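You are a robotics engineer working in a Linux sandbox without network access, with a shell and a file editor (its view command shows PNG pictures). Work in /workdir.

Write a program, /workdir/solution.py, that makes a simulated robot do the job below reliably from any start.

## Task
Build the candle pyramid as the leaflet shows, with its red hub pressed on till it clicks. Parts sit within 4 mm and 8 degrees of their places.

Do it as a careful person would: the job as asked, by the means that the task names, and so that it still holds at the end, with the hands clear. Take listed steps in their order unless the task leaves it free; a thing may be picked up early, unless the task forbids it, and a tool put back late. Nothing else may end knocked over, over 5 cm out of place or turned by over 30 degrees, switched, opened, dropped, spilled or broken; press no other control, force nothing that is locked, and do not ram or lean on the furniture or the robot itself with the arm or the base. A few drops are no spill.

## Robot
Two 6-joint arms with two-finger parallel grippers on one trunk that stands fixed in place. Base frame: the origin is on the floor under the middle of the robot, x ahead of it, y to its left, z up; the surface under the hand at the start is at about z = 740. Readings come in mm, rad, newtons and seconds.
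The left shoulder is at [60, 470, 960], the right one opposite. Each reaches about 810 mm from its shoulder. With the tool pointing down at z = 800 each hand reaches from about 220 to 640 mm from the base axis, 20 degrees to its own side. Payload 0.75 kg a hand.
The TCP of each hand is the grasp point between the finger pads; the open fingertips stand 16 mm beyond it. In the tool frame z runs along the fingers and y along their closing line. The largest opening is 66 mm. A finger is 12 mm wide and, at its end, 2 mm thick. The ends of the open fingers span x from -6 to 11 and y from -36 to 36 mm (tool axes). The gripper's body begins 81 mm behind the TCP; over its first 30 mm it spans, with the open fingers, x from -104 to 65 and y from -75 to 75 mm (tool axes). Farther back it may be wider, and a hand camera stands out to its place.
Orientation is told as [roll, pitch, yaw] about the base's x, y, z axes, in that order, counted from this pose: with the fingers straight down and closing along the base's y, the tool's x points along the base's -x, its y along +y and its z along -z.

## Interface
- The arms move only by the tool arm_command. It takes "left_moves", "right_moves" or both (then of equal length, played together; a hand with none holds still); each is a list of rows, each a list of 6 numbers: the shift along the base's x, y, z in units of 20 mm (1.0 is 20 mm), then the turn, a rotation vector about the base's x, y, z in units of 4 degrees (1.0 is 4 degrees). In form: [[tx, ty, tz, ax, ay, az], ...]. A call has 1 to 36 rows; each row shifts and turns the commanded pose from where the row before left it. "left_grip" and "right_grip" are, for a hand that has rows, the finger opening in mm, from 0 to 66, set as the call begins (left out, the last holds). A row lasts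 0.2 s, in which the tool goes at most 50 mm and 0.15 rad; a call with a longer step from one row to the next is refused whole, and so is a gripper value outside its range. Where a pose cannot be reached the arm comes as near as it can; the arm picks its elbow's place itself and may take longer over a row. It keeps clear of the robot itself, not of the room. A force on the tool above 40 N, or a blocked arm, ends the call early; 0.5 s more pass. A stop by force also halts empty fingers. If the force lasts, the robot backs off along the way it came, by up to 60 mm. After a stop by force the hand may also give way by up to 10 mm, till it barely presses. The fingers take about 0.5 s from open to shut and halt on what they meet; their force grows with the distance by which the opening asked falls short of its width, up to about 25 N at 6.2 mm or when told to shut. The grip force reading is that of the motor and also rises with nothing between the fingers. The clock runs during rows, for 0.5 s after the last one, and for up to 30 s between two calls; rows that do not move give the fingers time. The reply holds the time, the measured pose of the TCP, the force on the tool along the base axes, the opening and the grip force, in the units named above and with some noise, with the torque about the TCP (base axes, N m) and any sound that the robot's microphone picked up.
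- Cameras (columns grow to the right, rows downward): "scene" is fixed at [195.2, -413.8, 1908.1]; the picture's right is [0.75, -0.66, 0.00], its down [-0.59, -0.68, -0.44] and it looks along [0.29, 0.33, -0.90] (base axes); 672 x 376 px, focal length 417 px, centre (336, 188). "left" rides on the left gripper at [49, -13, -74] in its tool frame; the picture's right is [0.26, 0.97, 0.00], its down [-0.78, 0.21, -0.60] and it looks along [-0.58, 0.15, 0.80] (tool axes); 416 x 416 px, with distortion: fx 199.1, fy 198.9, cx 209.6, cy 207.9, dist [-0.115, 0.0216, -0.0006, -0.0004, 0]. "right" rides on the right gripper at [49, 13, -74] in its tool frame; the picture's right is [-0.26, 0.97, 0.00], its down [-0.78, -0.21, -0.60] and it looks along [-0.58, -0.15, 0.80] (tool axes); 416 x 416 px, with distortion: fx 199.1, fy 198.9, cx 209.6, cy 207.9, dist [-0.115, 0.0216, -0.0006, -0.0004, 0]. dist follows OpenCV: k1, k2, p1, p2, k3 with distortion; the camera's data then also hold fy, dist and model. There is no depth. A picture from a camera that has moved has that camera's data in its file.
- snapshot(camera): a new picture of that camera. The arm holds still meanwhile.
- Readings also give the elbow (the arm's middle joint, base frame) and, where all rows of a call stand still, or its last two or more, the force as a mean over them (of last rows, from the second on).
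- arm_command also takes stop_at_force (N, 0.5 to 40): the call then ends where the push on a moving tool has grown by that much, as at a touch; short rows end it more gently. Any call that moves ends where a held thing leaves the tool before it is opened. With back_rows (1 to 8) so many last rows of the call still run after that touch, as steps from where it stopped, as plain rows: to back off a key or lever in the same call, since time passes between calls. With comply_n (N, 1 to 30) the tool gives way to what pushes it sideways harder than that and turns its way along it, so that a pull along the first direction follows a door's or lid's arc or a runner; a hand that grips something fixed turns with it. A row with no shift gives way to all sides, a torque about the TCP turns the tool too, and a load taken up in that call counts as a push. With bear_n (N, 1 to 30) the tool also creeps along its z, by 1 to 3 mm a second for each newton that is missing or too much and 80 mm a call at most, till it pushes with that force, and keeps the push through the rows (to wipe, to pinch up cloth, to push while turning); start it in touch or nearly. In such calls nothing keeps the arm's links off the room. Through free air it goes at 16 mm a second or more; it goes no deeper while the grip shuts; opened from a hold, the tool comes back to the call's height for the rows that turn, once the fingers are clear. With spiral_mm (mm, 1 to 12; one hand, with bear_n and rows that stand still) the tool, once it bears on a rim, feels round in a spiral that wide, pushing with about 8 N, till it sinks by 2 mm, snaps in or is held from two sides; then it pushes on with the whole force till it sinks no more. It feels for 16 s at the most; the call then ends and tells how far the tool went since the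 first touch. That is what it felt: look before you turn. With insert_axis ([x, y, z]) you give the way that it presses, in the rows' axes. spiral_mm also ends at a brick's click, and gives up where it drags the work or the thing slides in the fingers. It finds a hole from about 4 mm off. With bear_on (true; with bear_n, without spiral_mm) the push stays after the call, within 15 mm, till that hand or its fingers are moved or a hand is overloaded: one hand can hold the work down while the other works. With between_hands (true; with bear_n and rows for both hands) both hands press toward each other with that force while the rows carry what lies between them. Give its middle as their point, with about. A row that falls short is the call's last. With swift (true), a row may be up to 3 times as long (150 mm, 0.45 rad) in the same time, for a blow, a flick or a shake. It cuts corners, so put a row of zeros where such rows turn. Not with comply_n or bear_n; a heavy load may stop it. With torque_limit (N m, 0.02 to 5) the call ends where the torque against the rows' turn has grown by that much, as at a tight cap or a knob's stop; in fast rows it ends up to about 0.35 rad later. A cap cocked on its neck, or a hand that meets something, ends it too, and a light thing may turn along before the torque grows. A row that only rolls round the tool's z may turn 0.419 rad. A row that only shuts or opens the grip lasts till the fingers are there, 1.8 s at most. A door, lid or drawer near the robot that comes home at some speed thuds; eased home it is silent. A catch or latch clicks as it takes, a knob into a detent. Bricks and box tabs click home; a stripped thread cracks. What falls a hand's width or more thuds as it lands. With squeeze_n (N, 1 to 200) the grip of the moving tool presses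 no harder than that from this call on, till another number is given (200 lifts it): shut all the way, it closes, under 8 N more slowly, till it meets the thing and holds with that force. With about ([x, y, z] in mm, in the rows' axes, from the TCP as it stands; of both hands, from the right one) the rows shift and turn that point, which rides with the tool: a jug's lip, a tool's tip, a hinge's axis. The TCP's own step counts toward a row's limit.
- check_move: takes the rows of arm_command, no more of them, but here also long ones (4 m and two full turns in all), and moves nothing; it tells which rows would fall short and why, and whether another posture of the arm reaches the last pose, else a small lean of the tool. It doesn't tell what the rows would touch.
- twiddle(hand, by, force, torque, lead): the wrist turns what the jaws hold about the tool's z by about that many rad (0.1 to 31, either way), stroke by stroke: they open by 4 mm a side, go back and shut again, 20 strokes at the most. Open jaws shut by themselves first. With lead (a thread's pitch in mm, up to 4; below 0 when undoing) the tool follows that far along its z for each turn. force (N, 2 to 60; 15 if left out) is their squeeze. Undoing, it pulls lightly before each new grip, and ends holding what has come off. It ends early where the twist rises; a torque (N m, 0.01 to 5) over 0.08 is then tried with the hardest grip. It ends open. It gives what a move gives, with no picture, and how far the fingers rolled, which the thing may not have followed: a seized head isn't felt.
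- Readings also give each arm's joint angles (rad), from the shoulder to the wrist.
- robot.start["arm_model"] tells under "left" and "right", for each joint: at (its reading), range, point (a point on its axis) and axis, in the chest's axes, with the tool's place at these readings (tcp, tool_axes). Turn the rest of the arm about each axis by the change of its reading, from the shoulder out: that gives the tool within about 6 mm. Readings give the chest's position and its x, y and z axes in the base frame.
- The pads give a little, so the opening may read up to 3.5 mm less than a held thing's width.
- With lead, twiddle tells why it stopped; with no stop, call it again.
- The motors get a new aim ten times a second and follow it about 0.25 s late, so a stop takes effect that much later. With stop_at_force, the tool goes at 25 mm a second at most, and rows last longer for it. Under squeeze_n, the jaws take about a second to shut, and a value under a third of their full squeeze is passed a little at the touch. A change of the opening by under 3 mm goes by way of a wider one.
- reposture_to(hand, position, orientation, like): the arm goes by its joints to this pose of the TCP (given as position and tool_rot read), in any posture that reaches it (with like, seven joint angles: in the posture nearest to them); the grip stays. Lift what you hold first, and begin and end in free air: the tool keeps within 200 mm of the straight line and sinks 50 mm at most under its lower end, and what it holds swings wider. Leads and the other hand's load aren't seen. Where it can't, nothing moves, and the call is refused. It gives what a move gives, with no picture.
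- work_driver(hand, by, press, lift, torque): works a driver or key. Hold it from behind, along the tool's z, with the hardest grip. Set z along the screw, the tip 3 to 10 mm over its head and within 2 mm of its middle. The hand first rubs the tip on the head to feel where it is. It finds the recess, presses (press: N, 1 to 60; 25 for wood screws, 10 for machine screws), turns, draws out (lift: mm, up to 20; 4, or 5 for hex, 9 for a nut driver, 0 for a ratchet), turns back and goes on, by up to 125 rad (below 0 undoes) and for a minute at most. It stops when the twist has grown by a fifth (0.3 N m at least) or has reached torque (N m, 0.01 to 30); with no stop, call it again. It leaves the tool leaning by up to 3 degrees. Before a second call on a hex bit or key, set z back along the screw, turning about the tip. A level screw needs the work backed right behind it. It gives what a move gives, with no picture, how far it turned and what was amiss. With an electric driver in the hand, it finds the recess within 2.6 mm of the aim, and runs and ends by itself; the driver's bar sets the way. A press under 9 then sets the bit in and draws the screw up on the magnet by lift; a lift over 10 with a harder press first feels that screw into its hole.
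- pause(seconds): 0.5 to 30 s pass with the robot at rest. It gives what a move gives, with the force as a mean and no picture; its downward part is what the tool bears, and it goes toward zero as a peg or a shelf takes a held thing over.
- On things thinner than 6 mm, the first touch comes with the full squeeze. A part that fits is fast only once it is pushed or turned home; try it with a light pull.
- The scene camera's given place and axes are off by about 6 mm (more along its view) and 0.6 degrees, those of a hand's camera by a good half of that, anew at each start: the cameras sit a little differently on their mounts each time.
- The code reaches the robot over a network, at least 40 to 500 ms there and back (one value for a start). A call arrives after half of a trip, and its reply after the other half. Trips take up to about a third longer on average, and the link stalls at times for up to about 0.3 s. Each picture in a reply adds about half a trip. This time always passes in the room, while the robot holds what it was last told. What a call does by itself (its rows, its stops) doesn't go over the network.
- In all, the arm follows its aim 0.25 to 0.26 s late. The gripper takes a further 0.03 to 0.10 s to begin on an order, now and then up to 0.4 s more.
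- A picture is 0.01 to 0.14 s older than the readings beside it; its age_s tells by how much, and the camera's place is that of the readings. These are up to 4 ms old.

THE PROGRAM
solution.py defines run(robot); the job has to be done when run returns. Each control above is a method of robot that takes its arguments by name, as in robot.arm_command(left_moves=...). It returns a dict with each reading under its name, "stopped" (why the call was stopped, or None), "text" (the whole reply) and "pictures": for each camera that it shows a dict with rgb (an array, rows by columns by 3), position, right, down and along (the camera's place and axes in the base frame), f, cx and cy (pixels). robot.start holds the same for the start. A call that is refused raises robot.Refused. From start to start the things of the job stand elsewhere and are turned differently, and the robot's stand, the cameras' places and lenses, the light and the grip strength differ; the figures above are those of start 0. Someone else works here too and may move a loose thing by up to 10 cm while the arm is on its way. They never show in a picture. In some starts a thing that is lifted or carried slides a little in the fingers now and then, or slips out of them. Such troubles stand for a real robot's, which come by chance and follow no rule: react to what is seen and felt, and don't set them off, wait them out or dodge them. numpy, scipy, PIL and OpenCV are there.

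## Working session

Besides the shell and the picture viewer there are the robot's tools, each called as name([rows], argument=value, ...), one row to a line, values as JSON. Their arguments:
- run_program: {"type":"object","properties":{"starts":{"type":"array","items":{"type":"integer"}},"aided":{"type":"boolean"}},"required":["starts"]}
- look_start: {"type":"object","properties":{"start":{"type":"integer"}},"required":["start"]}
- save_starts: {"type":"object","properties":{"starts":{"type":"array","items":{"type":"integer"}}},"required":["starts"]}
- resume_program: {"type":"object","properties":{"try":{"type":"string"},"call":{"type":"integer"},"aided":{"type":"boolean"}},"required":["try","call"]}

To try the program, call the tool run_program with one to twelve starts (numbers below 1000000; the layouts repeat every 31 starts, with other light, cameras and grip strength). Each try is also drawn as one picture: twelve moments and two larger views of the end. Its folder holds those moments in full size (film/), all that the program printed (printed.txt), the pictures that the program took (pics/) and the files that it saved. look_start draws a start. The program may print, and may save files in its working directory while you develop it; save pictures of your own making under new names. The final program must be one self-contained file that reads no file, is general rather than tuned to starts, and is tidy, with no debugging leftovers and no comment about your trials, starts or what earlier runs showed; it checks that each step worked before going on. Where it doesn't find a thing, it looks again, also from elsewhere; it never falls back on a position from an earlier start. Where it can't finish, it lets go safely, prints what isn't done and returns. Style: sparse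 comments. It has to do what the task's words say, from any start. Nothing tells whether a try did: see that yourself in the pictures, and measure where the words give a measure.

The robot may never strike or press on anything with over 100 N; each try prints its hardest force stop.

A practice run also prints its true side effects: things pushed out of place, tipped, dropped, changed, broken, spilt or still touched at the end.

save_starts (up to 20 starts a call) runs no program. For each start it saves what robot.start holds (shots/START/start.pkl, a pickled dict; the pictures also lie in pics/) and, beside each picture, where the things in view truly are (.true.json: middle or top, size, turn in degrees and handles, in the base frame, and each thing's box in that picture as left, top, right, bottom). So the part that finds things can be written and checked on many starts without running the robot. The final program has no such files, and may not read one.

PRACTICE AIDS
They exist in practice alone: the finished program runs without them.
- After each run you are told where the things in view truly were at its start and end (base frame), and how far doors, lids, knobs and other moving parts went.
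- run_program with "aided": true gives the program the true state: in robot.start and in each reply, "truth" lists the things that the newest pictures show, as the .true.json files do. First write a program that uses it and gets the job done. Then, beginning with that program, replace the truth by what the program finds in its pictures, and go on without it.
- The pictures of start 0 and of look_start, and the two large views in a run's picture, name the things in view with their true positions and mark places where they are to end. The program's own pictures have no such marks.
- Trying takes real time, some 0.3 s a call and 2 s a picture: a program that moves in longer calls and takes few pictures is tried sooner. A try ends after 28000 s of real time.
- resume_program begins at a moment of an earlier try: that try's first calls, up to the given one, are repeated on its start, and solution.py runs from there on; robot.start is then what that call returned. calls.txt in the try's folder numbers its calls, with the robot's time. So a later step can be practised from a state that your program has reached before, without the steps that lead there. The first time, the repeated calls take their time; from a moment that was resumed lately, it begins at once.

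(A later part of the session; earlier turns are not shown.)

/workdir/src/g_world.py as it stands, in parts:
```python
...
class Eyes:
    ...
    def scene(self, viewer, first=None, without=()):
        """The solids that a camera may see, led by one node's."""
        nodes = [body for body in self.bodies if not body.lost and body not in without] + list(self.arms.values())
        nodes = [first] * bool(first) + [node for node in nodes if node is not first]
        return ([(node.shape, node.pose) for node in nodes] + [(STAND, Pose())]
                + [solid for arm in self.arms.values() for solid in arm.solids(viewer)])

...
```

```bash
cd /workdir; cat src/i_plan.py
```

```text
# ---------------------------------------------------------------- grips and seats

BACK_OFF, HOVER = 45, 18


class Part:
    """How a kind of part is held and where it sits.

    A hold is (point, finger depth beyond it, tilts of the tool, cost, roll about x).  Rolled holds serve to shift a
    part that no plain hold gets at.  `entry` is how far the part goes into its seat.
    """

    def __init__(self, shape, thickness, opening, turns, holds, host=None, seats=(), entry=0.0,
                 rise=None, azimuths=(0,)):
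        self.thickness, self.opening, self.host, self.seats = thickness, opening, host, list(seats)
        self.entry, self.rise = entry, (rise or entry) + HOVER
        self.period = 2 * np.pi / turns if turns < 24 else 0
        self.turns = turned(np.arange(turns) * 2 * np.pi / turns)
        # A vane may be let go a little rolled, since it sinks back.
        self.releases = Pose([(0, 0, 0), (0, -0.7, 0.7)], rot_x(vec(0, -11) * DEG)) if shape is VANE else self.turns
        rows = [(*point, depth, tilt, flip, roll, azimuth, cost) for point, depth, tilts, cost, roll in holds
                for tilt, flip, azimuth in itertools.product(tilts, (0, 1), azimuths)]
        *point, depth, tilt, flip, roll, azimuth, costs = np.array(rows).T
        costs += 0.3 * ((np.minimum(np.abs(tilt), 100) - 40) / 30) ** 2 + 0.4 * (tilt < 0) + 0.5 * flip
        R = rot_x(roll * DEG) @ tool_axes(azimuth * DEG, tilt * DEG, flip * np.pi)
        grips = Pose(np.transpose(point) - R @ PAD + R[..., 2] * depth[:, None], R)
        balls = hand_balls(opening)[hand_balls(opening)[:, 2] < -60]
        free = shape.gaps(grips(balls[:, :3]), balls[:, 3]) > 1
        for back in (0, 5, 10, 20):
            free &= (roll == 0) | (fingers(opening).gaps((grips * backed(back)).inv()(shape.skin), 0) > 1)
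        self.grips, self.costs, self.plain = grips[free], costs[free], roll[free] == 0


def on_axis(height, depth, tilts, cost=0.0):
    return (0, 0, height), depth, tilts, cost, 0


ASKEW = (45, 60, 75, 90, 115, 135)
PILLAR_HOLDS = [on_axis(z, 7, (30, 45, 60, 75), (z - 70) / 200) for z in (70, 105, 130)] + [on_axis(105, 2.5, ASKEW, 1)]
VANE_HOLDS = [
    *[((x, 0, 5), 0, range(-60, 61, 15), (x / 16) ** 2, 0) for x in (3, 12, 21)],
    *[((x, 0, 4.6), 3 - abs(tilt) / 12, [tilt], 1 + bool(face) + abs(off) / 20, face + off) for x in (3, 12, 18, 26)
      for tilt in range(-48, 49, 8) for face in (0, 90, 270) for off in (-30, -22, -14, -5, 5, 14, 22, 30)],
    *[((0, 0, -5), 0, range(-45, 46, 15), 1 + abs(off) / 20, 180 + off) for off in (-20, -10, 0, 10, 20)]]
TAB_WIDTH = 6.3
RESEATED = ("tree", "candle", "vane")
PARTS = dict(
    base=Part(BASE, 15, 40, 3, [on_axis(32, 6, (15, 30, 45))], azimuths=range(0, 120, 15)),
    turntable=Part(TURNTABLE, 13, 40, 24, [on_axis(88, 7, (35, 50, 65, 80)), on_axis(70, 7, (50, 65, 80), 0.15)],
                   "base", [Pose((0, 0, 20))], 20),
    tree=Part(TREE, 27, 46, 24, [on_axis(22, 5, (15, 30, *ASKEW))],
              "turntable", [Pose((*xy, 29.7)) for xy in TREE_HOLES], 7.3),
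    pillar=Part(PILLAR, 13, 34, 24, PILLAR_HOLDS, "base", [Pose((*xy, 8)) for xy in PILLAR_HOLES], 12),
    yoke=Part(YOKE, 12, 30, 3, [((0, r, 5.5), 0.5, (20, 30, 40, 50), 0, 0) for r in (34, 44)],
              "base", [Pose((0, 0, 170))], 12, 60, [-90]),
    candle=Part(CANDLE, 12, 34, 24, [on_axis(52, 7, (15, 30, 45, 60, 75)), on_axis(48, 2, ASKEW, 1)],
                "base", [Pose((*xy, 23.8)) for xy in CUPS], 12.7),
    hub=Part(HUB, 62.5, OPEN, 24, [on_axis(16, 6, (30, 45, 60, 75))], "turntable", [Pose((0, 0, 195))], 13),
    vane=Part(VANE, 8, 19, 1, VANE_HOLDS, "hub", SLOTS, 16.4))


def strain(q):
    """A cost for joints near their limits, which grows steeply in the last bit before their stops."""
    margin = np.minimum(q - JOINT_LOW, JOINT_HIGH - q)
    cost = np.maximum(1 - margin / vec(0.2, 0.2, 0.6, 0.4, 0.3, 0.4), 0) ** 2 @ vec(1, 1, 2, 1, 1, 1)
    excess = np.maximum(-margin.min(-1), 0)
    return np.where(excess < 0.036, cost + 150 * excess, np.inf)


def cheapest(options):
    """The option (cost, ...) with the least finite cost, or None."""
    return min((option for option in options if np.isfinite(option[0])), key=lambda option: option[0], default=None)


class Planner(Mover):
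    turns = 0

    def access(self, arm, body, poses, grips, rise, wanted=True):
        """Costs [pose, grip] of holding a body there, with room to leave upward with it and backward without it.

        A hand that would be tucked under the vanes is hard to get out, which costs extra.
        """
        part = PARTS[body.kind]
        tools = poses[:, None] * grips
        stations = [tools * backed(BACK_OFF * s) for s in (0, 0.4, 1)]
        stations += [tools.shifted(EZ * rise * s) for s in (0.5, 1) if rise]
        q = np.array([arm.solve(station) for station in stations])
        least = 1 if body is arm.held else 3
        cost = np.where(wanted & (np.ptp(q, axis=0) < 0.9).all(-1), strain(q).max(0), np.inf)
        cost += sum(2 * (np.abs(q - posture).max(-1) < 0.2).any(0) for posture in arm.balked)
        cost += norm((q[0] - arm.ready) * JOINT_COST, axis=-1) / 1500 + self.random.random(cost.shape) * self.unrest
        room = np.full(cost.shape, 12.0)
        for k, station in enumerate(q):
            ok = np.isfinite(cost) & (room > least)
            if ok.any():
                width = part.opening if k < 3 else part.thickness
                room[ok] = np.minimum(room[ok], self.clearance(arm, station[ok], width, False, [body], 12, False, True))
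        cost = np.where(room > least, cost + (1 - room / 12) ** 2, np.inf)
        ok = np.isfinite(cost) & (tools.p[..., 2] < TABLE_Z + 150)
        if ok.any() and self.seated("vane"):
            raised = [arm.solve(tools[ok].shifted(EZ * up)) for up in (75, 110, 150)]
            overhead = [self.clearance(arm, station, None, False, [body], 20, False) for station in raised]
            cost[ok] += np.clip(20 - np.min(overhead, 0), 0, 30) / 7
        return cost

    def takings(self, arm, body, pose=None, wanted=True):
        """For each grip, the cost of taking a body with it and the tool's pose on the body."""
        part = PARTS[body.kind]
        cost = self.access(arm, body, (pose or body.pose) * part.turns, part.grips, 40, wanted)
        return cost.min(0) + part.costs, part.turns[cost.argmin(0)] * part.grips

    def settings(self, arm, body, goal, rise, wanted=True):
        """For each grip, or the one that the body is held with, the cost of setting it at a goal and its pose there."""
        part = PARTS[body.kind]
        grips = body.local.inv()[None] if body is arm.held else part.grips
        if goal.p[2] > TABLE_Z + 100:
            wanted = wanted & (np.abs(grips.R[:, 2, 1]) < 0.25) & (grips.R[:, 2, 2] < 0.3)
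        cost = self.access(arm, body, goal * part.turns, grips, rise, wanted)
        return cost.min(0), goal * part.turns[cost.argmin(0)]

    def release(self, arm, place):
        """The cost and the pose of letting go at a place on the table."""
        poses = place * PARTS[arm.held.kind].releases
        cost = self.access(arm, arm.held, poses, arm.held.local.inv()[None], 30)[:, 0] + norm(poses.p - place.p, axis=1)
        return cost.min(), poses[cost.argmin()]

    def taking(self, bodies, rolled=True):
        """The easiest way to take up one of these bodies, as (cost, arm, body, grip)."""
        for plain in (True, False)[:1 + rolled]:
            best = cheapest((costs.min() + 0.5 * body.failures, arm, body, grips[costs.argmin()])
                            for arm in self.arms.values() for body in bodies
                            for costs, grips in [self.takings(arm, body, None, PARTS[body.kind].plain == plain)])
            if best:
                return best
        return None

    @contextlib.contextmanager
    def supposing(self, angle=0.0, due=None, gone=(), empty=None):
        """Plans as if the rotor were turned, all built up to a body that is due, some bodies gone or a hand empty."""
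        states = {node: dict(vars(node)) for node in [*self.bodies, *self.arms.values()]}
        if empty:
            empty.held = None
        self.rotor.local = turned(angle) * self.rotor.local
        for body in gone:
            body.shape = None
        for kind in STEPS[:STEPS.index(due.kind) + (due.kind == "vane")] if due else ():
            waiting = [body for body in self.of_kind(kind) if not body.seat and body is not due]
            for body, seat in zip(waiting, self.free_seats(kind)):
                body.parent, body.local, body.seat = self.host(kind), seat, seat
        try:
            yield
        finally:
            for node, state in states.items():
                vars(node).update(state)

    def next_step(self):
        return next((kind for kind in STEPS if self.free_seats(kind)), None)

    def loose(self, *kinds):
        return [body for body in self.of_kind(*kinds) if not body.seat and not body.lost]

    def blocker(self, body):
        """The loose part that keeps both hands from this one, if there is one."""
        others = sorted(set(self.loose(*STEPS)) - {body},
                        key=lambda other: norm(other.pose(other.shape.centre) - body.pose.p))
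        for k, other in enumerate(others[:5]):
            with self.supposing(gone=others[:k + 1]):
                if self.taking([body]) or self.shoving(body):
                    return other
        return None

    def seatings(self, body, wanted):
        """Costs of seating a body with each wanted grip of each arm, as {(arm, seat, turn of the rotor): costs}."""
        costs, tried = {}, set()
        for angle in sorted(np.arange(-160, 181, 20) * DEG, key=abs) if self.can_turn(body.kind) else [0]:
            effort = (0.4 + 0.6 * self.turns) * bool(angle) + 0.2 * abs(angle)
            with self.supposing(angle):
                for (arm, grips), seat in itertools.product(wanted.items(), self.free_seats(body.kind)):
                    direction = arm, round((heading(seat.p) + angle) / DEG) % 360
                    if np.any(grips) and direction not in tried:
                        tried.add(direction)
                        goal, rise = self.host(body.kind).pose * seat, PARTS[body.kind].rise
                        costs[arm, seat, angle] = self.settings(arm, body, goal, rise, grips)[0] + effort
        return costs

    def can_turn(self, kind):
        return kind == "tree" or kind == "vane" and bool(self.seated(kind))

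    def plan(self, kind, sources):
        """For each seat that can be filled, the best way as (cost, arm, body, grip, seat, turn of the rotor)."""
        takings = {(arm, body): self.takings(arm, body, None, PARTS[kind].plain)
                   for arm in self.arms.values() for body in sources}
        wanted = {arm: np.isfinite([takings[arm, body][0] for body in sources]).any(0) for arm in self.arms.values()}
        options = []
        for (arm, seat, angle), setting in self.seatings(sources[0], wanted).items():
            for body in sources:
                total = takings[arm, body][0] + setting + 0.5 * body.failures + 3 * bool(body.seat)
                options.append((total.min(), arm, body, takings[arm, body][1][total.argmin()], seat, angle))
        plans = [cheapest(option for option in options if option[4] is seat) for seat in self.free_seats(kind)]
        return [plan for plan in plans if plan]

    def twisting(self, arm, angle):
        """The best grip for turning the rotor by its column, as (cost, arm, grip)."""
        rotor, part = self.rotor, PARTS["turntable"]
        grips = part.turns[:, None] * part.grips
        cost, start = np.broadcast_to(part.costs, grips.p.shape[:-1]), arm.solve(rotor.pose * grips)
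        for share in (0, 0.5, 1.1):
            with self.supposing(angle * share):
                cost = cost + self.access(arm, rotor, rotor.pose * part.turns, part.grips, 0, np.isfinite(cost)) / 2
                cost[np.abs(arm.solve(rotor.pose * grips) - start).max(-1) > 2.2] = np.inf
        return cost.min(), arm, grips[np.unravel_index(cost.argmin(), cost.shape)]

    def nudging(self, arm, angle):
        """The best way for shut fingers to push a seated vane round, as (cost, arm, poses of the tool)."""
        way = np.sign(angle)
        gaps = [heading(vane.pose.R[:, 0]) - way * 30 * DEG for vane in self.seated("vane")]
        gap, azimuth, tilt, roll = combinations(gaps, np.arange(-90, 91, 30) * DEG, vec(15, 30, 45) * DEG, QUARTERS)
        arcs = np.linspace(0, angle + way * 14 * DEG, 7)
        tips = self.hub.pose((0, 0, 33)) + 100 * level(gap + arcs[:, None])
        tools = Pose(tips, tool_axes(azimuth, tilt, roll)) * Pose((-1, 0, 16))
        stations = [(arcs[k], arm.solve(tools[k] * backed(back)))
                    for k, back in ((0, 0), (6, 0), (2, 0), (4, 0), (0, 60), (6, 60))]
        q = np.array([station for _, station in stations])
        cost = strain(q).max(0) + norm((q[0] - arm.ready) * JOINT_COST, axis=-1) / 1000
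        cost = np.where((np.ptp(q, axis=0) < 1.2).all(-1), cost, np.inf)
        room = np.full(len(cost), 12.0)
        for arc, station in stations:
            ok = np.isfinite(cost) & (room > 5)
            if ok.any():
                with self.supposing(arc):
                    room[ok] = np.minimum(room[ok], self.clearance(arm, station[ok], 0, False, (), 12, False))
        cost = np.where(room > 5, cost + 2 * (1 - room / 12) ** 2 + self.random.random(len(cost)) * self.unrest, np.inf)
        return cost.min(), arm, tools[:, cost.argmin()]

    def handing(self, giver):
        """Where the other hand can best take over a part that is held from below, as (cost, pose, grip)."""
        body, taker, part = giver.held, self.other(giver), PARTS[giver.held.kind]
        held = body.local.inv()[None]
        facing = part.plain & (part.grips.R[..., 2] @ held.R[0, :, 2] < -0.6)
        grips = part.grips[facing]
        low, high = (270, -300, TABLE_Z + 100, -np.pi, 0, -np.pi), (520, 300, TABLE_Z + 350, np.pi, np.pi, np.pi)
        draws = self.random.uniform(low, high, (4000, 6))
        poses = Pose(draws[:, :3], tool_axes(*draws[:, 3:].T))
        aside = np.maximum(280 - norm((poses.p - self.base.pose.p)[:, :2], axis=1), 0) / 50
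        aside += (poses.p[:, 2] - TABLE_Z) / 300
        cost = strain(giver.solve(poses * held)) + strain(taker.solve(poses[:, None] * grips)).min(1, initial=np.inf)
        best = np.argsort(cost + aside)[:60]
        cost = self.access(giver, body, poses[best], held, 0) + self.access(taker, body, poses[best], grips, 0)
        cost += part.costs[facing] + aside[best, None] + grips.R[..., 2] @ held.R[0, :, 2] * 3
        return cheapest((cost[k, j], poses[best[k]], grips[j]) for k, j in np.ndindex(cost.shape))

    def room_around(self, body, poses, cap):
        """The room between a body at each pose and the other things; none outside the area that they span."""
        points = poses(body.shape.skin)
        room = self.distances(points.reshape(-1, 3), np.full(points.size // 3, float(cap)), [body])
        inside = (points[..., :2] @ self.table[:, :2].T + self.table[:, 2]).max((-2, -1)) < 10
        return room.reshape(points.shape[:-1]).min(-1) * inside

    def stopovers(self, arm, body, grips):
        """Free places for a part, each with the costs of putting it there with these grips and seating it later."""
        part, places, draw = PARTS[body.kind], [], np.random.default_rng(self.setbacks)
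        needs = dict.fromkeys(self.arms.values(), np.full(len(part.costs), np.inf))
        with self.supposing(due=None if body.kind == self.next_step() else body, empty=arm):
            for (taker, _, _), costs in self.seatings(body, dict.fromkeys(needs, part.plain)).items():
                needs[taker] = np.minimum(needs[taker], costs + part.costs)
        rests = [rest for rest in RESTS if rest.kind == body.kind and rest.on_table]
        usual, rare = ([rest.pose for rest in rests if rest.rare == rare] for rare in (False, True))
        as_held = body.pose.R, tool_axes(0, 0.5, 0) @ grips.R[0].T
        anyhow = [Pose(-EZ * (body.shape.corners @ R[2]).min(), R) for R in as_held]
        for poses in (usual, rare, anyhow):
            for pose in poses:
                count = 1500 if len(part.turns.p) > 3 else 10000
                points = draw.uniform((250, -400, TABLE_Z), (580, 560, TABLE_Z), (count, 3))
                spots = Pose(points, rot_z(draw.uniform(0, 2 * np.pi, count))) * pose
                spots = spots[self.distances(spots(body.shape.centre[None])[:, 0], np.full(count, 30.0), [body]) > 22]
                cost = strain(arm.solve(spots[:, None, None] * part.releases[::4, None] * grips)).min((1, 2))
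                spots, cost = spots[np.isfinite(cost)], cost[np.isfinite(cost)]
                around = spots[:, None, None] * part.turns[::4, None]
                cost += np.min([(strain(taker.solve(around * part.grips[need < 20])) + need[need < 20])
                                .min((1, 2), initial=20) for taker, need in needs.items()], 0)
                cost += np.maximum(250 - norm(spots.p - self.base.pose.p, axis=1), 0) / 40 + draw.random(len(cost))
                cost += self.remoteness(spots)
                spots = spots[np.argsort(cost)]
                for first in range(0, len(cost), 40):
                    if sum(costs.min() < 6 for costs, _ in places) > 5 or len(places) > 150:
                        break
                    places += self.rated(arm, body, grips, spots[first:first + 40], needs)
            if places:
                break
        return sorted(places, key=lambda place: place[0].min())[:10]

    def rated(self, arm, body, grips, spots, needs):
        """Those stopovers at which there is room for the part and the hand."""
        part, room = PARTS[body.kind], self.room_around(body, spots, 50)
        spots, room = spots[room > 14], room[room > 14]
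        if not len(room):
            return []
        releases, around = ((spots[:, None] * turns).flat() for turns in (part.releases, part.turns))
        costs = self.access(arm, body, releases, grips, 30).reshape(len(room), -1, len(grips.p)).min(1)
        with self.supposing(due=body, empty=arm):
            onward = np.min([(self.access(taker, body, around, part.grips, 40, need < 20) + need)
                             .reshape(len(room), -1).min(1, initial=16) for taker, need in needs.items()], 0)
        costs += (onward - room / 50 + self.remoteness(spots))[:, None]
        return [(cost, spot) for cost, spot in zip(costs, spots) if np.isfinite(cost.min())]

    def remoteness(self, spots):
        return np.maximum(self.stretch(spots.p) - 580, 0) / 30

    def stretch(self, points):
        return np.min([norm(points - arm.shoulder, axis=-1) for arm in self.arms.values()], 0)

    def site_cost(self, pose):
        """How awkward it is for the two arms to build on a base that stands here."""
        left, right = (norm((pose.p - self.arms[name].shoulder)[:2]) for name in HANDS)
        askew = abs(wrap(heading(pose.R[:, 0]) - 30 * DEG, 120 * DEG))
        cups = pose(np.column_stack([CUPS, np.zeros(3)]))
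        far_cup = norm((cups[cups[:, 1].argmax()] - self.arms["left"].shoulder)[:2])
        extra = np.interp(left, (675, 705), (0, 3.5)) + 20 * (pose.tilt() > 2.5 * DEG)
        excess = np.maximum(vec(left - 560, right - 590, far_cup - 685, askew / DEG - 15), 0)
        return extra + excess @ (1 / vec(50, 40, 15, 12))

    def base_sites(self):
        """The best free places for the base, each with a cost."""
        places = []
        for x, y in zip(*combinations(np.arange(340, 600, 10.0), np.arange(-220, 140, 10.0))):
            place = min((Pose((x, y, TABLE_Z), rot_z(yaw * DEG)) for yaw in (30, 42)), key=self.site_cost)
            room = self.room_around(self.base, place, 40)
            if room > 10:
                places.append((self.site_cost(place) + 2 * (1 - room / 40) ** 2, place))
        return sorted(places, key=lambda place: place[0])[:12]

    def shoving(self, body):
        """A way for shut fingertips to push a lying vane to where it can be taken, as (cost, arm, pose, stroke)."""
        if body.kind != "vane" or body.pose.tilt() < 15 * DEG:
            return None
        azimuth, tilt, roll = combinations(np.arange(-80, 81, 10) * DEG, np.arange(10, 56, 5) * DEG, QUARTERS)
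        hands = Pose(R=tool_axes(azimuth, tilt, roll)) * Pose(-PAD)
        middle = body.pose((52, 0, 4))
        skin = body.pose(body.shape.skin) - middle
        options = []
        for angle, length in itertools.product((0, 12, 60, 90, 120, 168, 180, 192, 240, 270, 300, 348), (35, 60)):
            way = level(heading(body.pose.R[:, 0]) + angle * DEG)
            moved = [body.pose.shifted(way * length * share) for share in (0, 0.3, 0.6, 1)]
            rooms = [self.room_around(body, pose, 20) for pose in moved]
            gap = 20 - (skin[np.abs(skin @ cross(EZ, way)) < 8] @ way).min()
            start, stroke = hands.shifted(vec(*(middle - gap * way)[:2], TABLE_Z + 3)), way * (length + 16)
            for arm in self.arms.values() if min(rooms[1:]) >= min(rooms[0], 4) else ():
                steps = 0, stroke / 2, stroke, 35 * EZ, stroke + 35 * EZ
                q = np.array([arm.solve(start.shifted(step)) for step in steps])
                cost = strain(q).max(0) + tilt / 2
                best = np.argsort(cost)[:min(np.isfinite(cost).sum(), 60)]
                if len(best):
                    room = np.min([self.clearance(arm, station[best], 0, False, [body], 12, False) for station in q], 0)
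                    cost = np.where(room > -1, cost[best] - room / 4, np.inf)
                    if np.isfinite(cost.min()):
                        gain = self.stretch(moved[0]((20, 0, 0))) - self.stretch(moved[-1]((20, 0, 0)))
                        onward = min(self.takings(taker, body, moved[-1])[0].min() for taker in self.arms.values())
                        onward = min(onward, 30 - gain / 5 if gain > 15 else np.inf)
                        options.append((cost.min() + onward - rooms[-1] / 10, arm, start[best[cost.argmin()]], stroke))
        return cheapest(options)

    def watch(self, arm, target, points, distance=150, across=None):
        """Brings a free hand's camera to where it sees most of these points, best across another line of sight."""
        q, distances, directions = self.viewpoints(arm, target, distance * vec(1, 1.3, 1.8, 2.4), vec(20, 35, 50) * DEG)
        cost = np.log(distances) + np.abs(directions[:, 2] + 0.5) + 0.5 * strain(q)
        cost += self.random.random(len(q)) * self.unrest
        if across is not None:
            cost += 1.5 * (directions @ unit(across * (1, 1, 0))) ** 2
        worker = self.other(arm)
        scene = [(worker.shape, worker.pose), *worker.solids(arm.name)]
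        scene += [(body.shape, body.pose) for body in self.bodies if not body.lost and body is not worker.held]
        cameras = arm.pose_at(q) * arm.camera.local
        for point in points:
            rays = cameras.p - point
            local = (cameras.inv() * Pose(point)).p
            hidden = np.abs(local[:, :2]).max(1) > 0.95 * local[:, 2]
            hidden |= cast(scene, point, rays / norm(rays, axis=1, keepdims=True))[0] < distances
            own = [(shape, arm.camera.local.inv()) for shape in (fingers(OPEN - 6), hand_body(OPEN))]
            hidden |= cast(own, np.zeros(3), local / norm(local, axis=1, keepdims=True))[1] >= 0
            cost += 4 / len(points) * hidden
        self.travel_to_best(arm, q, cost, 22)
```

```bash
cd /workdir; cat devrun.py full.py; cat solution.py | head -30; cat t83.py; cat fa.sh; ls runs/036_start339 runs/036_start339/pics; cat runs/036_start339/out.txt | head -40; df -h . | tail -1
```

```text
from dev import *
import traceback,contextlib,re
def slim(r):
    r=dict(r)
    if r.get('pictures'): r['pictures']={n:{k:v for k,v in d.items() if k!='rgb'} for n,d in r['pictures'].items()}
    return r
class Logged:
    def __init__(s,rb):
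        s.rb=rb; s.truth=None; s.start=rb.start; s.Refused=rb.Refused; s.n=0; s.f=open('log.pks','wb'); s.put(('start',None,slim(rb.start)))
    def put(s,x): pickle.dump(x,s.f); s.f.flush()
    def __getattr__(s,n):
        def f(**k):
            if s.n>1450: raise RuntimeError('call cap')
            r=getattr(s.rb,n)(**k); s.n+=1; s.truth=r.get('truth') or s.truth; s.put((n,k,slim(r))); return r
        return f
def pr(P): return (np.array(P.p),np.array(P.R))
class Dev:
    "mixin: records the estimate after each picture"
    def record(s,pic):
        s.robot.put(('pic',s.robot.n,dict(name=pic.name,pose=pr(pic.pose),white=pic.white,tag=getattr(s,'tag',''),
            bodies=[(b.kind,SHAPES.index(b.shape) if b.shape in SHAPES else None,pr(b.pose),b.lost,getattr(b.parent,'name',getattr(b.parent,'kind',None))) for b in s.bodies],
            arms={k:(pr(a.pose),a.width,a.q) for k,a in s.arms.items()},
            fits={(s.bodies.index(b) if b in s.bodies else b.name):(f.count,f.support,getattr(f,'surprise',-1),pr(f.pose),f.outline.flat.astype('f4') if f.count else None) for b,f in pic.fits.items()})))
    def study(s,pic,*a,**k):
        super().study(pic,*a,**k); s.record(pic)
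    def discover(s,pic,*a,**k):
        was=[pic.fits.get(b) for b in s.bodies]; t=time.process_time(); super().discover(pic,*a,**k); s.record(pic)
        print(s.robot.n,pic.name,'discover %.1fs'%(time.process_time()-t),[(b.kind,RESTS.index(pic.fits[b].rest),*b.pose.p[:2].round().astype(int).tolist(),round(float(pic.fits[b].support),2)) for b,w in zip(s.bodies,was) if pic.fits.get(b) is not w and hasattr(pic.fits[b],'rest')],'unsure',' '.join(b.kind[:2]+'%.1f'%b.trust*bool(b.shape) for b in s.bodies if not b.sure))
    def save(s,name):
        d=dict(s.__dict__,n=s.robot.n+s.__dict__.get('n0',0)); d.pop('robot'); Pk(open(name,'wb')).dump(d)
    def checkpoint(s):
        n=s.robot.n+s.__dict__.get('n0',0); s.save(f'ck_{n}.pkl'); print('== checkpoint',n,'t=%.0f'%s.last['time'],'cpu %.0f'%time.process_time())
    def log(s,*a):
        print(s.robot.n,*[x/U6 if getattr(x,'shape',0)==(6,) else round(float(x),2) if isinstance(x,float) else x for x in a])
    def report(s,arm,host,seat,what):
        b=arm.held; X=(host.pose*seat).inv()*b.pose; J=s.known.relative(host,b); sg=np.sqrt(np.diag(J@s.known.cov@J.T))[:3]
        T=getattr(s.robot,'truth',None) or []; T=T.get('things',[]) if isinstance(T,dict) else T
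        def off(b):
            c=b.pose(b.shape.centre); d=[np.array(t['centre'])-c for t in T if b.kind in t['name'].split()[-1]]
            return min(d,key=norm) if d else None
        g,g0=off(b),off(s.base)
        if g is not None and g0 is not None and 2.2<norm(g-g0)<40: what+=' OFF%s'%(g-g0).round(0)
        s.log(what,X.p.round(1),'tilt',(X.R[:2,2]/DEG).round(1),*['yaw %.1f'%(heading(X.R[:,0])/DEG)]*(b.kind in('yoke','vane')),'sig %.1f'%sg.max(),'Fz',arm.force[2],s.fitnote,s.hear())
        s.fitnote=''
    fitnote=''
    def reach(s,arm,goal,tolerance=0.8,point=(0,0,0),*a,**k):
        s.errs=[]; s.want=goal(point),point; super().reach(arm,goal,tolerance,point,*a,**k); s.fitnote+=' e'+'>'.join('%.1f'%e for e in s.errs); s.want=None
    want=None
    def slide(s,arm,*a,**k):
        r=super().slide(arm,*a,**k)
        if s.want: s.errs.append(norm(arm.pose(s.want[1])-s.want[0]))
        return r
    def hear(s):
        r=s.last; ks=[k for k in r if not k.startswith(('left','right','chest')) and k not in ('stopped','text','truth','pictures','time','taken','arm_model','stops so far')]
        return ' '.join('%s=%r'%(k,r[k]) for k in ks)+' '.join(l for l in r['text'].split('\n') if re.search('click|thud|sound|heard|crack',l))+(str(r['stopped']) if r['stopped'] else '')
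    def look(s,name,*a,**k):
        p=super().look(name,*a,**k); s.fitnote=s.fitnote[-45:]+' %s:'%name[0].upper()+','.join('%s%d/%d'%(getattr(b,'kind','f')[:2],f.count,f.support*100) for b,f in p.fits.items() if f.count)[:60]; return p
    def call(s,c,**k):
        r=super().call(c,**k); h=s.hear()
        if h or 'out of reach' in r['text']: s.log('!!',h,'OUT OF REACH'*('out of reach' in r['text']))
        return r
def shared():
    return SHAPES+[x for p in PARTS.values() for x in p.seats]
class Pk(pickle.Pickler):
    def persistent_id(s,o):
        if isinstance(o,(Shape,Pose)):
            for i,x in enumerate(shared()):
                if x is o: return i
class Un(pickle.Unpickler):
    def persistent_load(s,i): return shared()[i]
    def find_class(s,m,n): return OSError if n=='Refused' else super().find_class(m,n)
def load(name,cls,robot=None):
    M=object.__new__(type('D',(Dev,cls),{})); M.__dict__.update(Un(open(name,'rb')).load()); M.robot=robot or type('R',(),dict(n=0,put=lambda *a:0))(); M.n0=M.n; M.mishaps=(Trouble,getattr(robot,'Refused',OSError),ValueError,IndexError); return M
def main(f,cls,resume=None):
    def run(robot):
        rb=Logged(robot); out=sys.stdout; t=time.process_time()
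        with contextlib.redirect_stdout(open('out.txt','w',buffering=1)):
            try:
                if resume:
                    M=load(glob.glob('/workdir/runs/'+resume)[0],cls,rb); print('resume gap',[norm(np.array(robot.start[h+'_position'])-M.last[h+'_position']) for h in HANDS])
                else: M=type('D',(Dev,cls),{})(rb)
                f(M)
            except Exception: traceback.print_exc(file=sys.stdout); print(traceback.format_exc()[-100:],file=out)
            print('cpu',time.process_time()-t,'calls',rb.n)
    return run
import sys; sys.path.insert(0,'/workdir')
from devrun import *
def job(M): M.build(); M.finish()
run=main(job,Builder)
import sys; sys.path.insert(0,'/workdir')
from devrun import *
def job(M):
    M.survey(); M.checkpoint()
    for a in M.arms.values(): M.park(a)
    M.look('scene'); M.checkpoint()
run=main(job,Builder)
from devrun import *
import json
S=stream('034_start340'); R={e[1]:e[2] for e in S if e[0]=='pic'}; L=[e for e in S if e[0]!='pic']
def P(i,f):
    p=Picture('left',dict(L[i][2]['pictures']['left'],rgb=cv2.imread(f'runs/035_start340/pics/{f}_left.png')[...,::-1])); p.pose=Pose(*R[i]['pose']); p.white=R[i]['white']; return p
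before,after=P(793,848),P(798,853)
j=[k for k,b in enumerate(R[798]['bodies']) if b[4]=='left'][0]
place=Pose(*R[793]['bodies'][j][2]); held=type('B',(),dict(kind='vane',shape=VANE,pose=Pose(*R[798]['bodies'][j][2])))
if __name__=='__main__':
    print(place.p,place.tilt()/DEG,rack_follows(before,after,place,held))
    top = vec(*place.p[:2], TABLE_Z + RACKS[held.kind].corners[:, 2].max())
    points = top + np.column_stack(combinations(np.arange(-60, 61, 3.0), np.arange(-90, 91, 3.0), [0]))
    views = (before, points), (after, points), (after, (after.pose * before.pose.inv())(points))
    was, stays, follows = (pic.lookup(pic.chance(RACK) + pic.chance(WOOD), at[None])[0] for pic, at in views)
    seen = np.all([pic.lookup(pic.chance(BLACK), at[None], 1.0)[0] < 0.3 for pic, at in views], 0)
    print(seen.sum(),np.abs(was - follows)[seen].sum(),np.abs(was - stays)[seen].sum())
    sheet([bgr(before),seg(before),bgr(after),seg(after)])
    for i in (793,798,803,804): print(i,[(R[i]['bodies'][k][0],f[0],round(f[1],2)) for k,f in R[i]['fits'].items() if f[0]])
#!/bin/bash
# fa.sh layouts... -> /tmp/fa_N.txt
printf '%s\n' "$@" | xargs -P2 -I{} sh -c 'V=1 timeout 1500 python -u fake.py {} > /tmp/fa_{}.txt 2>&1'
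for n in "$@"; do grep 'trying\|Not in\|Error' /tmp/fa_$n.txt | sort | uniq -c; tail -1 /tmp/fa_$n.txt | sed 's/Rpi Rpi Rpi Ryo/P/;s/ | base moved/ b/;s/calls.*pics/p/'; done
runs/036_start339:
calls.txt
ck_40.pkl
ck_43.pkl
film
film.png
log.pks
out.txt
pics
printed.txt
solution.py

runs/036_start339/pics:
000_left.json
000_left.png
000_right.json
000_right.png
000_scene.json
000_scene.png
006_scene.json
006_scene.png
009_left.json
009_left.png
013_right.json
013_right.png
017_right.json
017_right.png
020_left.json
020_left.png
022_left.json
022_left.png
025_right.json
025_right.png
027_left.json
027_left.png
030_right.json
030_right.png
033_right.json
033_right.png
037_left.json
037_left.png
040_right.json
040_right.png
042_left.json
042_left.png
045_right.json
045_right.png
047_left.json
047_left.png
050_right.json
050_right.png
052_left.json
052_left.png
057_scene.json
057_scene.png
5 scene discover 1.6s [('base', 0, 484, -101, 0.94), ('leaflet', 1, 725, -127, 1.0), ('yoke', 2, 325, -329, 1.0), ('turntable', 5, 650, -305, 0.88)] unsure hu ra ra ra pi pi pi tr tr tr ca ca ca va va va va va va
7 left discover 1.0s [('turntable', 4, 638, -307, 0.76), ('tree', 10, 383, 130, 1.0), ('tree', 10, 367, 34, 1.0), ('vane', 14, 464, 64, 1.0), ('vane', 14, 463, 267, 0.98), ('vane', 13, 619, 369, 0.98), ('vane', 13, 640, 110, 1.0), ('vane', 13, 515, 124, 0.98)] unsure hu tu0.1 ra ra ra pi pi pi tr0.1 tr0.1 tr ca ca ca va
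10 right discover 1.0s [('hub', 3, 416, -573, 0.98), ('rack', 6, 514, -374, 0.93), ('pillar', 9, 529, -274, 1.0), ('pillar', 9, 515, -364, 0.94)] unsure tu0.2 ra ra pi tr0.1 tr0.1 tr ca ca ca va
13 right discover 0.1s [('pillar', 9, 523, -318, 0.99)] unsure ra ra tr0.1 tr0.1 tr ca ca ca va
15 left discover 0.2s [('tree', 10, 286, 72, 0.9), ('candle', 12, 312, 358, 1.0)] unsure ra ra tr0.2 ca ca va
17 left discover 0.1s [('vane', 13, 566, 405, 0.96)] unsure ra ra tr0.2 ca ca
19 right discover 0.0s [] unsure ra ra tr0.2 ca ca
21 left discover 0.1s [('candle', 12, 311, 267, 0.82)] unsure ra ra tr0.2 ca0.2 ca
23 right discover 0.0s [] unsure ra ra tr0.2 ca0.2 ca
25 right discover 0.0s [] unsure ra ra tr0.2 ca0.2 ca
28 left discover 0.0s [] unsure ra ra ca
30 right discover 0.0s [] unsure ra ra ca
32 left discover 0.3s [('rack', 8, 476, 188, 0.95)] unsure ra ca
34 right discover 0.2s [] unsure ra ca
36 left discover 0.0s [] unsure ra ca
38 right discover 0.0s [] unsure ra ca
40 left discover 0.1s [('candle', 12, 312, 310, 1.0)] unsure ra
40 rack placed candle [0. 0. 0.] [310. 230. 740.] -0.1
== checkpoint 40 t=92 cpu 8
== checkpoint 43 t=106 cpu 8
cpu 7.327134886 calls 43
/dev/vda        252G  5.0G   77G   7% /
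```

```bash
cd /workdir; cat dev.py | head -60 | cut -c1-220; cat runs/036_start337/out.txt | cut -c1-330
```

```text
import os,pickle,glob,json,sys,time
os.environ['OMP_NUM_THREADS']=os.environ['OPENBLAS_NUM_THREADS']='1'
for _f in sorted(glob.glob('/workdir/src/*.py')): exec(compile(open(_f).read(),_f,'exec'))
from mont import mont
np.set_printoptions(precision=2,suppress=True,linewidth=200)
NAMES='TABLE WOOD DARK BRASS CREAM RED GREEN RACK BLACK PALE ANY'.split()
PAL=np.array([(128,128,128),(40,100,220),(255,0,255),(0,200,255),(170,255,255),(0,0,255),(0,200,0),(30,40,100),(0,0,0),(255,255,255),(255,128,0)],np.uint8)
def rough_table():
    axis=((np.arange(LEVELS)+0.5)/LEVELS)**2*2.8
    x=colour_features(np.stack(np.meshgrid(axis,axis,axis,indexing='ij'),-1).reshape(-1,3))
    G=[(TABLE,(0,0,-.1),(.13,.13,.4)),(WOOD,(1.15,-.8,-.45),(.25,.35,.3)),(DARK,(.5,-.3,-1.9),(.6,.5,.5)),(BRASS,(.6,-2.2,-.5),(.4,.8,.7)),(CREAM,(.15,-.55,.3),(.15,.25,.25)),
       (RED,(3,-.2,-.8),(.8,.5,.5)),(GREEN,(-1.1,-1,-.8),(.5,.5,.5)),(RACK,(1,-.6,-1.2),(.3,.35,.35)),(BLACK,(0,0,-2),(.25,.25,.7)),(PALE,(0,0,.55),(.15,.15,.15))]
    P=np.zeros((len(x),10))
    for m,mu,s in G: P[:,m]=(1+(((x-mu)/s)**2).sum(1)/6)**-4.5/np.prod(s)**.5
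    P/=P.sum(1,keepdims=True)
    P[:,DARK]=P[:,BLACK]=P[:,DARK]+P[:,BLACK]
    return P.astype(np.float32)
def snaps(f):
    "list of (picture, last reading) from an exploration log"
    L=pickle.load(open(f,'rb')); out=[]; r=L[0][2]
    for e in L:
        if 'left_position' in e[2]: r=e[2]
        if e[0] in('snapshot','start'):
            for n,d in e[2]['pictures'].items():
                p=Picture(n,d); p.reading=r; p.truth=e[2].get('truth'); out.append(p)
    for n in ('left','right','scene'):
        W=[w for w in (p.table_colour() for p in out if p.name==n) if w is not None]
        for p in out:
            if p.name==n and W: p.white=np.median(W,0)
    return out
def bgr(p): return np.ascontiguousarray(p.rgb[...,::-1].astype(np.uint8))
def seg(p): return PAL[Picture.materials.argmax(1)[p.classify(p.rgb)]]
def draw(p,outs=(),s=2,crop=None,pts=None,found=True,flip=True):
    im=cv2.resize(bgr(p),None,fx=s,fy=s,interpolation=cv2.INTER_CUBIC)
    def dot(uv,c,r=1):
        for u,v in uv: cv2.circle(im,(int(((u+.5)*s-.5)*16),int(((v+.5)*s-.5)*16)),int(r*16),c,-1,cv2.LINE_AA,4)
    for o in outs:
        dot(p.pixels(o.flat),(255,255,0),0.9)
        if found and hasattr(o,'offsets'): dot(p.pixels(o.flat+o.normals*o.offsets[0][:,None]/p.f[0])[o.strength[0]>0],(255,0,255),0.6)
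    if pts is not None: dot(p.project(pts),(0,255,0),1.5)
    if crop is not None:
        u,v,r=crop; im=cv2.getRectSubPix(im,(int(2*r*s),int(2*r*s)),(float(u*s),float(v*s)))
    return cv2.rotate(im,cv2.ROTATE_180) if p.name!='scene' and flip else im
def shift_search(p,scene,idx,rng=30):
    "coarse: turn the camera so that the solids' outlines meet their colours"
    sc=np.zeros((2*rng+1,2*rng+1)); pad=rng+4
    for k in idx:
        o=Outline(p,scene,k,5)
        for m in set(o.inner):
            if m==DARK: continue
            c=np.pad(cv2.GaussianBlur(p.chance(*((WOOD,RACK) if m in(WOOD,RACK) else (m,))),(0,0),1),pad,mode='edge'); s=o.inner==m
            for sg in (-1,1):
                for u,v in p.pixels(o.flat[s]+sg*3*o.normals[s]/p.f[0]).round().astype(int):
                    sc-=sg*c[v+pad-rng:v+pad+rng+1,u+pad-rng:u+pad+rng+1]
    v,u=np.unravel_index(sc.argmax(),sc.shape)
    c=scene[idx[0]][1].p; uv=p.project(c); a,b=p.rays([uv,uv+(u-rng,v-rng)])
    p.pose=Pose(p.pose.p,turn_onto(b,a)@p.pose.R)
def fit_cam(p,scene,idx,sched=(8,5,3,2),sig=(15,15,15,.08,.08,.08)):
    for reach in sched:
        O=[Outline(p,scene,k) for k in idx]
5 scene discover 0.7s [('leaflet', 1, 659, -49, 1.0), ('hub', 3, 480, -544, 1.0), ('turntable', 4, 686, -472, 0.88), ('rack', 7, 258, 260, 1.0)] unsure ba yo hu0.2 ra ra pi pi pi tr tr tr ca ca ca va va va va va va
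7 left discover 0.8s [('base', 0, 432, -89, 0.92), ('pillar', 9, 449, 180, 0.75), ('tree', 10, 341, 264, 1.0), ('candle', 12, 263, 382, 1.0), ('vane', 14, 409, 230, 0.98), ('vane', 13, 279, -134, 1.0), ('vane', 14, 408, 280, 0.88), ('vane', 14, 486, 373, 0.78)] unsure yo hu0.2 ra ra pi0.1 pi pi tr0.1 tr tr ca0.1 ca ca va0.2 va v
10 right discover 0.8s [('yoke', 2, 327, -397, 0.97), ('rack', 8, 418, 251, 1.0), ('rack', 6, 533, -347, 0.89), ('pillar', 9, 526, -292, 1.0), ('pillar', 9, 532, -337, 0.99), ('tree', 10, 262, -224, 1.0)] unsure hu0.2 pi-0.1 tr0.1 tr0.1 tr ca0.1 ca ca va0.2 va va
13 left discover 0.3s [('tree', 10, 624, 305, 0.87), ('candle', 12, 257, 335, 1.0), ('candle', 12, 253, 289, 1.0), ('vane', 14, 405, 177, 1.0), ('vane', 13, 577, 192, 0.96)] unsure yo-0.1 hu0.2 pi-0.1 tr0.1 tr0.1 ca0.2
15 right discover 0.1s [('pillar', 9, 521, -242, 0.95)] unsure tr0.1 tr0.1 ca0.2
17 left discover 0.1s [] unsure yo-0.0 tr0.1
19 right discover 0.0s [] unsure 
== checkpoint 19 t=50 cpu 4
== checkpoint 22 t=62 cpu 4
cpu 3.692404989 calls 22
```

```bash
cd /workdir; grep -n "^def " dev.py; head -30 runs/034_start339/out.txt | cut -c1-260; echo; head -22 runs/034_start337/out.txt | cut -c1-260; cat > t90.py <<'E'
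from dev import *
a=cv2.imread('runs/036_start339/pics/057_scene.png'); b=cv2.imread(sorted(glob.glob('runs/036_start337/pics/*scene.png'))[-1])
cv2.imwrite('v/a.png',np.vstack([cv2.resize(x[40:330,130:560],None,fx=2,fy=2,interpolation=cv2.INTER_CUBIC) for x in (a,b)]))
E
python t90.py
```

```text
8:def rough_table():
18:def snaps(f):
31:def bgr(p): return np.ascontiguousarray(p.rgb[...,::-1].astype(np.uint8))
32:def seg(p): return PAL[Picture.materials.argmax(1)[p.classify(p.rgb)]]
33:def draw(p,outs=(),s=2,crop=None,pts=None,found=True,flip=True):
44:def shift_search(p,scene,idx,rng=30):
58:def fit_cam(p,scene,idx,sched=(8,5,3,2),sig=(15,15,15,.08,.08,.08)):
70:def rectify(p,pose,half,px=4,centre=(0,0)):
74:def grid(im,half,px,centre=(0,0),step=10):
81:def truth_pose(t):
85:def from_truth(E,truth,kinds=None,sig=.4):
91:def replay(run,setup=from_truth,verbose=False):
103:def show(p,s=2,**k): return draw(p,[f.outline for f in p.fits.values() if f.count],s,**k)
104:def sheet(ims,name='a',cols=4):
108:def cal(run):
113:def gam(im,g=.6): return (255*(im/255.)**g).astype(np.uint8)
114:def tool_of(p,h): a=p.arms[h]; return Pose(a[0],a[1])
115:def side(p,pose,half,px,c,step=10):
118:def top(p,pose,half,px,c=(0,0),step=10): return grid(gam(rectify(p,pose,half,px,c),.7),half,px,c,step)
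120:def rundir(run): return glob.glob(f'/workdir/runs/{run}')[0]
121:def stream(run):
126:def files(run,L):
132:def calls(run):
140:def pics(run,want=None):
155:def overlay(p,s=1,crop=None,dots=True,flip=True):
163:def plan(solids,name=''):
5 scene discover 5.2s [('base', 0, 483, -102, 0.95), ('leaflet', 1, 724, -127, 1.0), ('yoke', 2, 324, -329, 1.0), ('turntable', 5, 648, -305, 0.93)] unsure hu ra ra ra pi pi pi tr tr tr ca ca ca va va va va va va
7 left discover 2.8s [('turntable', 4, 638, -308, 0.76), ('tree', 10, 383, 129, 1.0), ('tree', 10, 366, 34, 1.0), ('vane', 14, 464, 64, 1.0), ('vane', 13, 514, 124, 0.98), ('vane', 14, 462, 266, 0.96), ('vane', 13, 640, 109, 1.0), ('vane', 13, 619, 369, 0.96)]
10 right discover 2.9s [('hub', 3, 416, -573, 0.98), ('rack', 6, 514, -374, 0.96), ('pillar', 9, 529, -274, 0.97), ('pillar', 9, 515, -364, 0.96)] unsure tu0.2 ra ra pi tr0.1 tr0.1 tr ca ca ca va
13 right discover 0.3s [('pillar', 9, 522, -318, 0.97)] unsure ra ra tr0.1 tr0.1 tr ca ca ca va
15 left discover 0.3s [('tree', 10, 284, 72, 0.97)] unsure ra ra ca ca ca va
17 left discover 0.3s [('candle', 12, 311, 355, 1.0), ('candle', 12, 309, 306, 0.97), ('candle', 12, 308, 259, 0.74), ('vane', 13, 565, 406, 0.97)] unsure ra ra ca0.1
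19 left discover 0.1s [] unsure yo0.2 ra ra
21 right discover 0.0s [] unsure ra ra
23 right discover 0.5s [('rack', 7, 313, 220, 0.91)] unsure ra
25 left discover 0.8s [] unsure ra
== checkpoint 25 t=67 cpu 19
25 site [ 486. -111.  740.] 7.63 [(2.0, array([ 360., -120.]))]
37 at grip [-0.76  0.18 -0.06  0.2   0.28 -0.76]
39 closed 17.6 [-2.48  0.07 -1.96 -0.05  0.46 -0.52]
41 lifted 17.5 [-1.08 -0.08 -0.07  0.33 -0.62 -0.13]
41 put down base 2.47 [ 360. -120.  740.] 0.0
== checkpoint 51 t=106 cpu 25
51 site [ 359. -120.  740.] 2.03 []
63 at grip [ 0.2   0.05  0.61 -0.14  0.3   0.38]
65 closed 11.5 [-1.36 -0.19  0.12 -0.21  0.68  0.29]
67 lifted 11.5 [0. 0. 0. 0. 0. 0.]
== checkpoint 67 t=134 cpu 32
67 put down vane 4.0 [421. 359. 756.] 36.0
== checkpoint 76 t=150 cpu 34
76 site [ 360. -121.  740.] 2.05 []
76 turntable [(0.83, 'right', 0)]
76 take [ 635. -313.  739.] 0.3 grip [ 3. -3. 82.] 35.0
88 at grip [ 0.62 -0.27  1.21  0.27 -0.22 -0.56]
91 closed 13.0 [ 0.19  0.22 -1.65 -0.01  0.12 -0.34]
93 lifted 13.0 [-0.59 -0.11  0.27  0.41 -0.3   0.49]

5 scene discover 2.3s [('hub', 3, 484, -564, 1.0), ('turntable', 4, 694, -492, 0.89), ('rack', 7, 258, 252, 1.0)] unsure ba le yo hu0.2 ra ra pi pi pi tr tr tr ca ca ca va va va va va va
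7 left discover 2.2s [('base', 0, 404, -92, 0.92), ('pillar', 9, 437, 176, 0.69), ('tree', 10, 335, 267, 1.0), ('tree', 10, 624, 291, 1.0), ('candle', 12, 264, 391, 1.0), ('vane', 14, 401, 229, 0.98), ('vane', 13, 248, -128, 0.98), ('vane', 14, 404, 279, 0.89)
10 right discover 1.9s [('rack', 6, 531, -349, 0.93), ('pillar', 9, 530, -339, 0.98), ('pillar', 9, 520, -249, 1.0), ('pillar', 9, 524, -294, 0.98), ('tree', 10, 260, -225, 1.0)] unsure le yo ra tr0.1 tr0.1 tr0.1 ca0.1 ca ca va va va
13 left discover 0.6s [('candle', 12, 258, 336, 1.0), ('candle', 12, 255, 292, 1.0), ('vane', 14, 408, 177, 0.98)] unsure le yo ra tr0.1 tr0.1 va va
16 left discover 0.4s [('leaflet', 1, 641, -40, 0.89), ('vane', 13, 579, 191, 1.0)] unsure yo ra tr0.1 va
18 right discover 0.5s [('yoke', 2, 329, -396, 0.94)] unsure ra tr0.1 va
21 left discover 0.3s [] unsure ra va
24 left discover 0.2s [('vane', 14, 482, 371, 0.68)] unsure ra va0.1
26 left discover 0.0s [] unsure ra
29 right discover 0.3s [] unsure ra
31 left discover 0.5s [] unsure ra
== checkpoint 31 t=106 cpu 15
31 site [427. -90. 740.] 2.19 [(0.3, array([400.,  20.]))]
37 at grip [-0.13 -0.18 -0.1   0.09  0.36 -0.3 ]
39 closed 16.8 [-1.35 -1.4  -0.05 -0.02  0.68 -0.36]
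41 lifted 16.4 [-0.44 -0.02  0.62  0.16 -0.62  0.16]
41 put down base 0.82 [400.  20. 740.] 0.0
== checkpoint 50 t=150 cpu 21
50 site [401.  21. 741.] 0.27 []
57 at grip [ 0.34 -0.23  0.18 -0.2   1.14 -0.73]
59 closed 8.7 [ 1.21 -0.06  0.98 -0.05  1.23 -0.85]
61 lifted 8.7 [ 0.08  0.05  0.67 -1.68 -0.04 -0.37]
```

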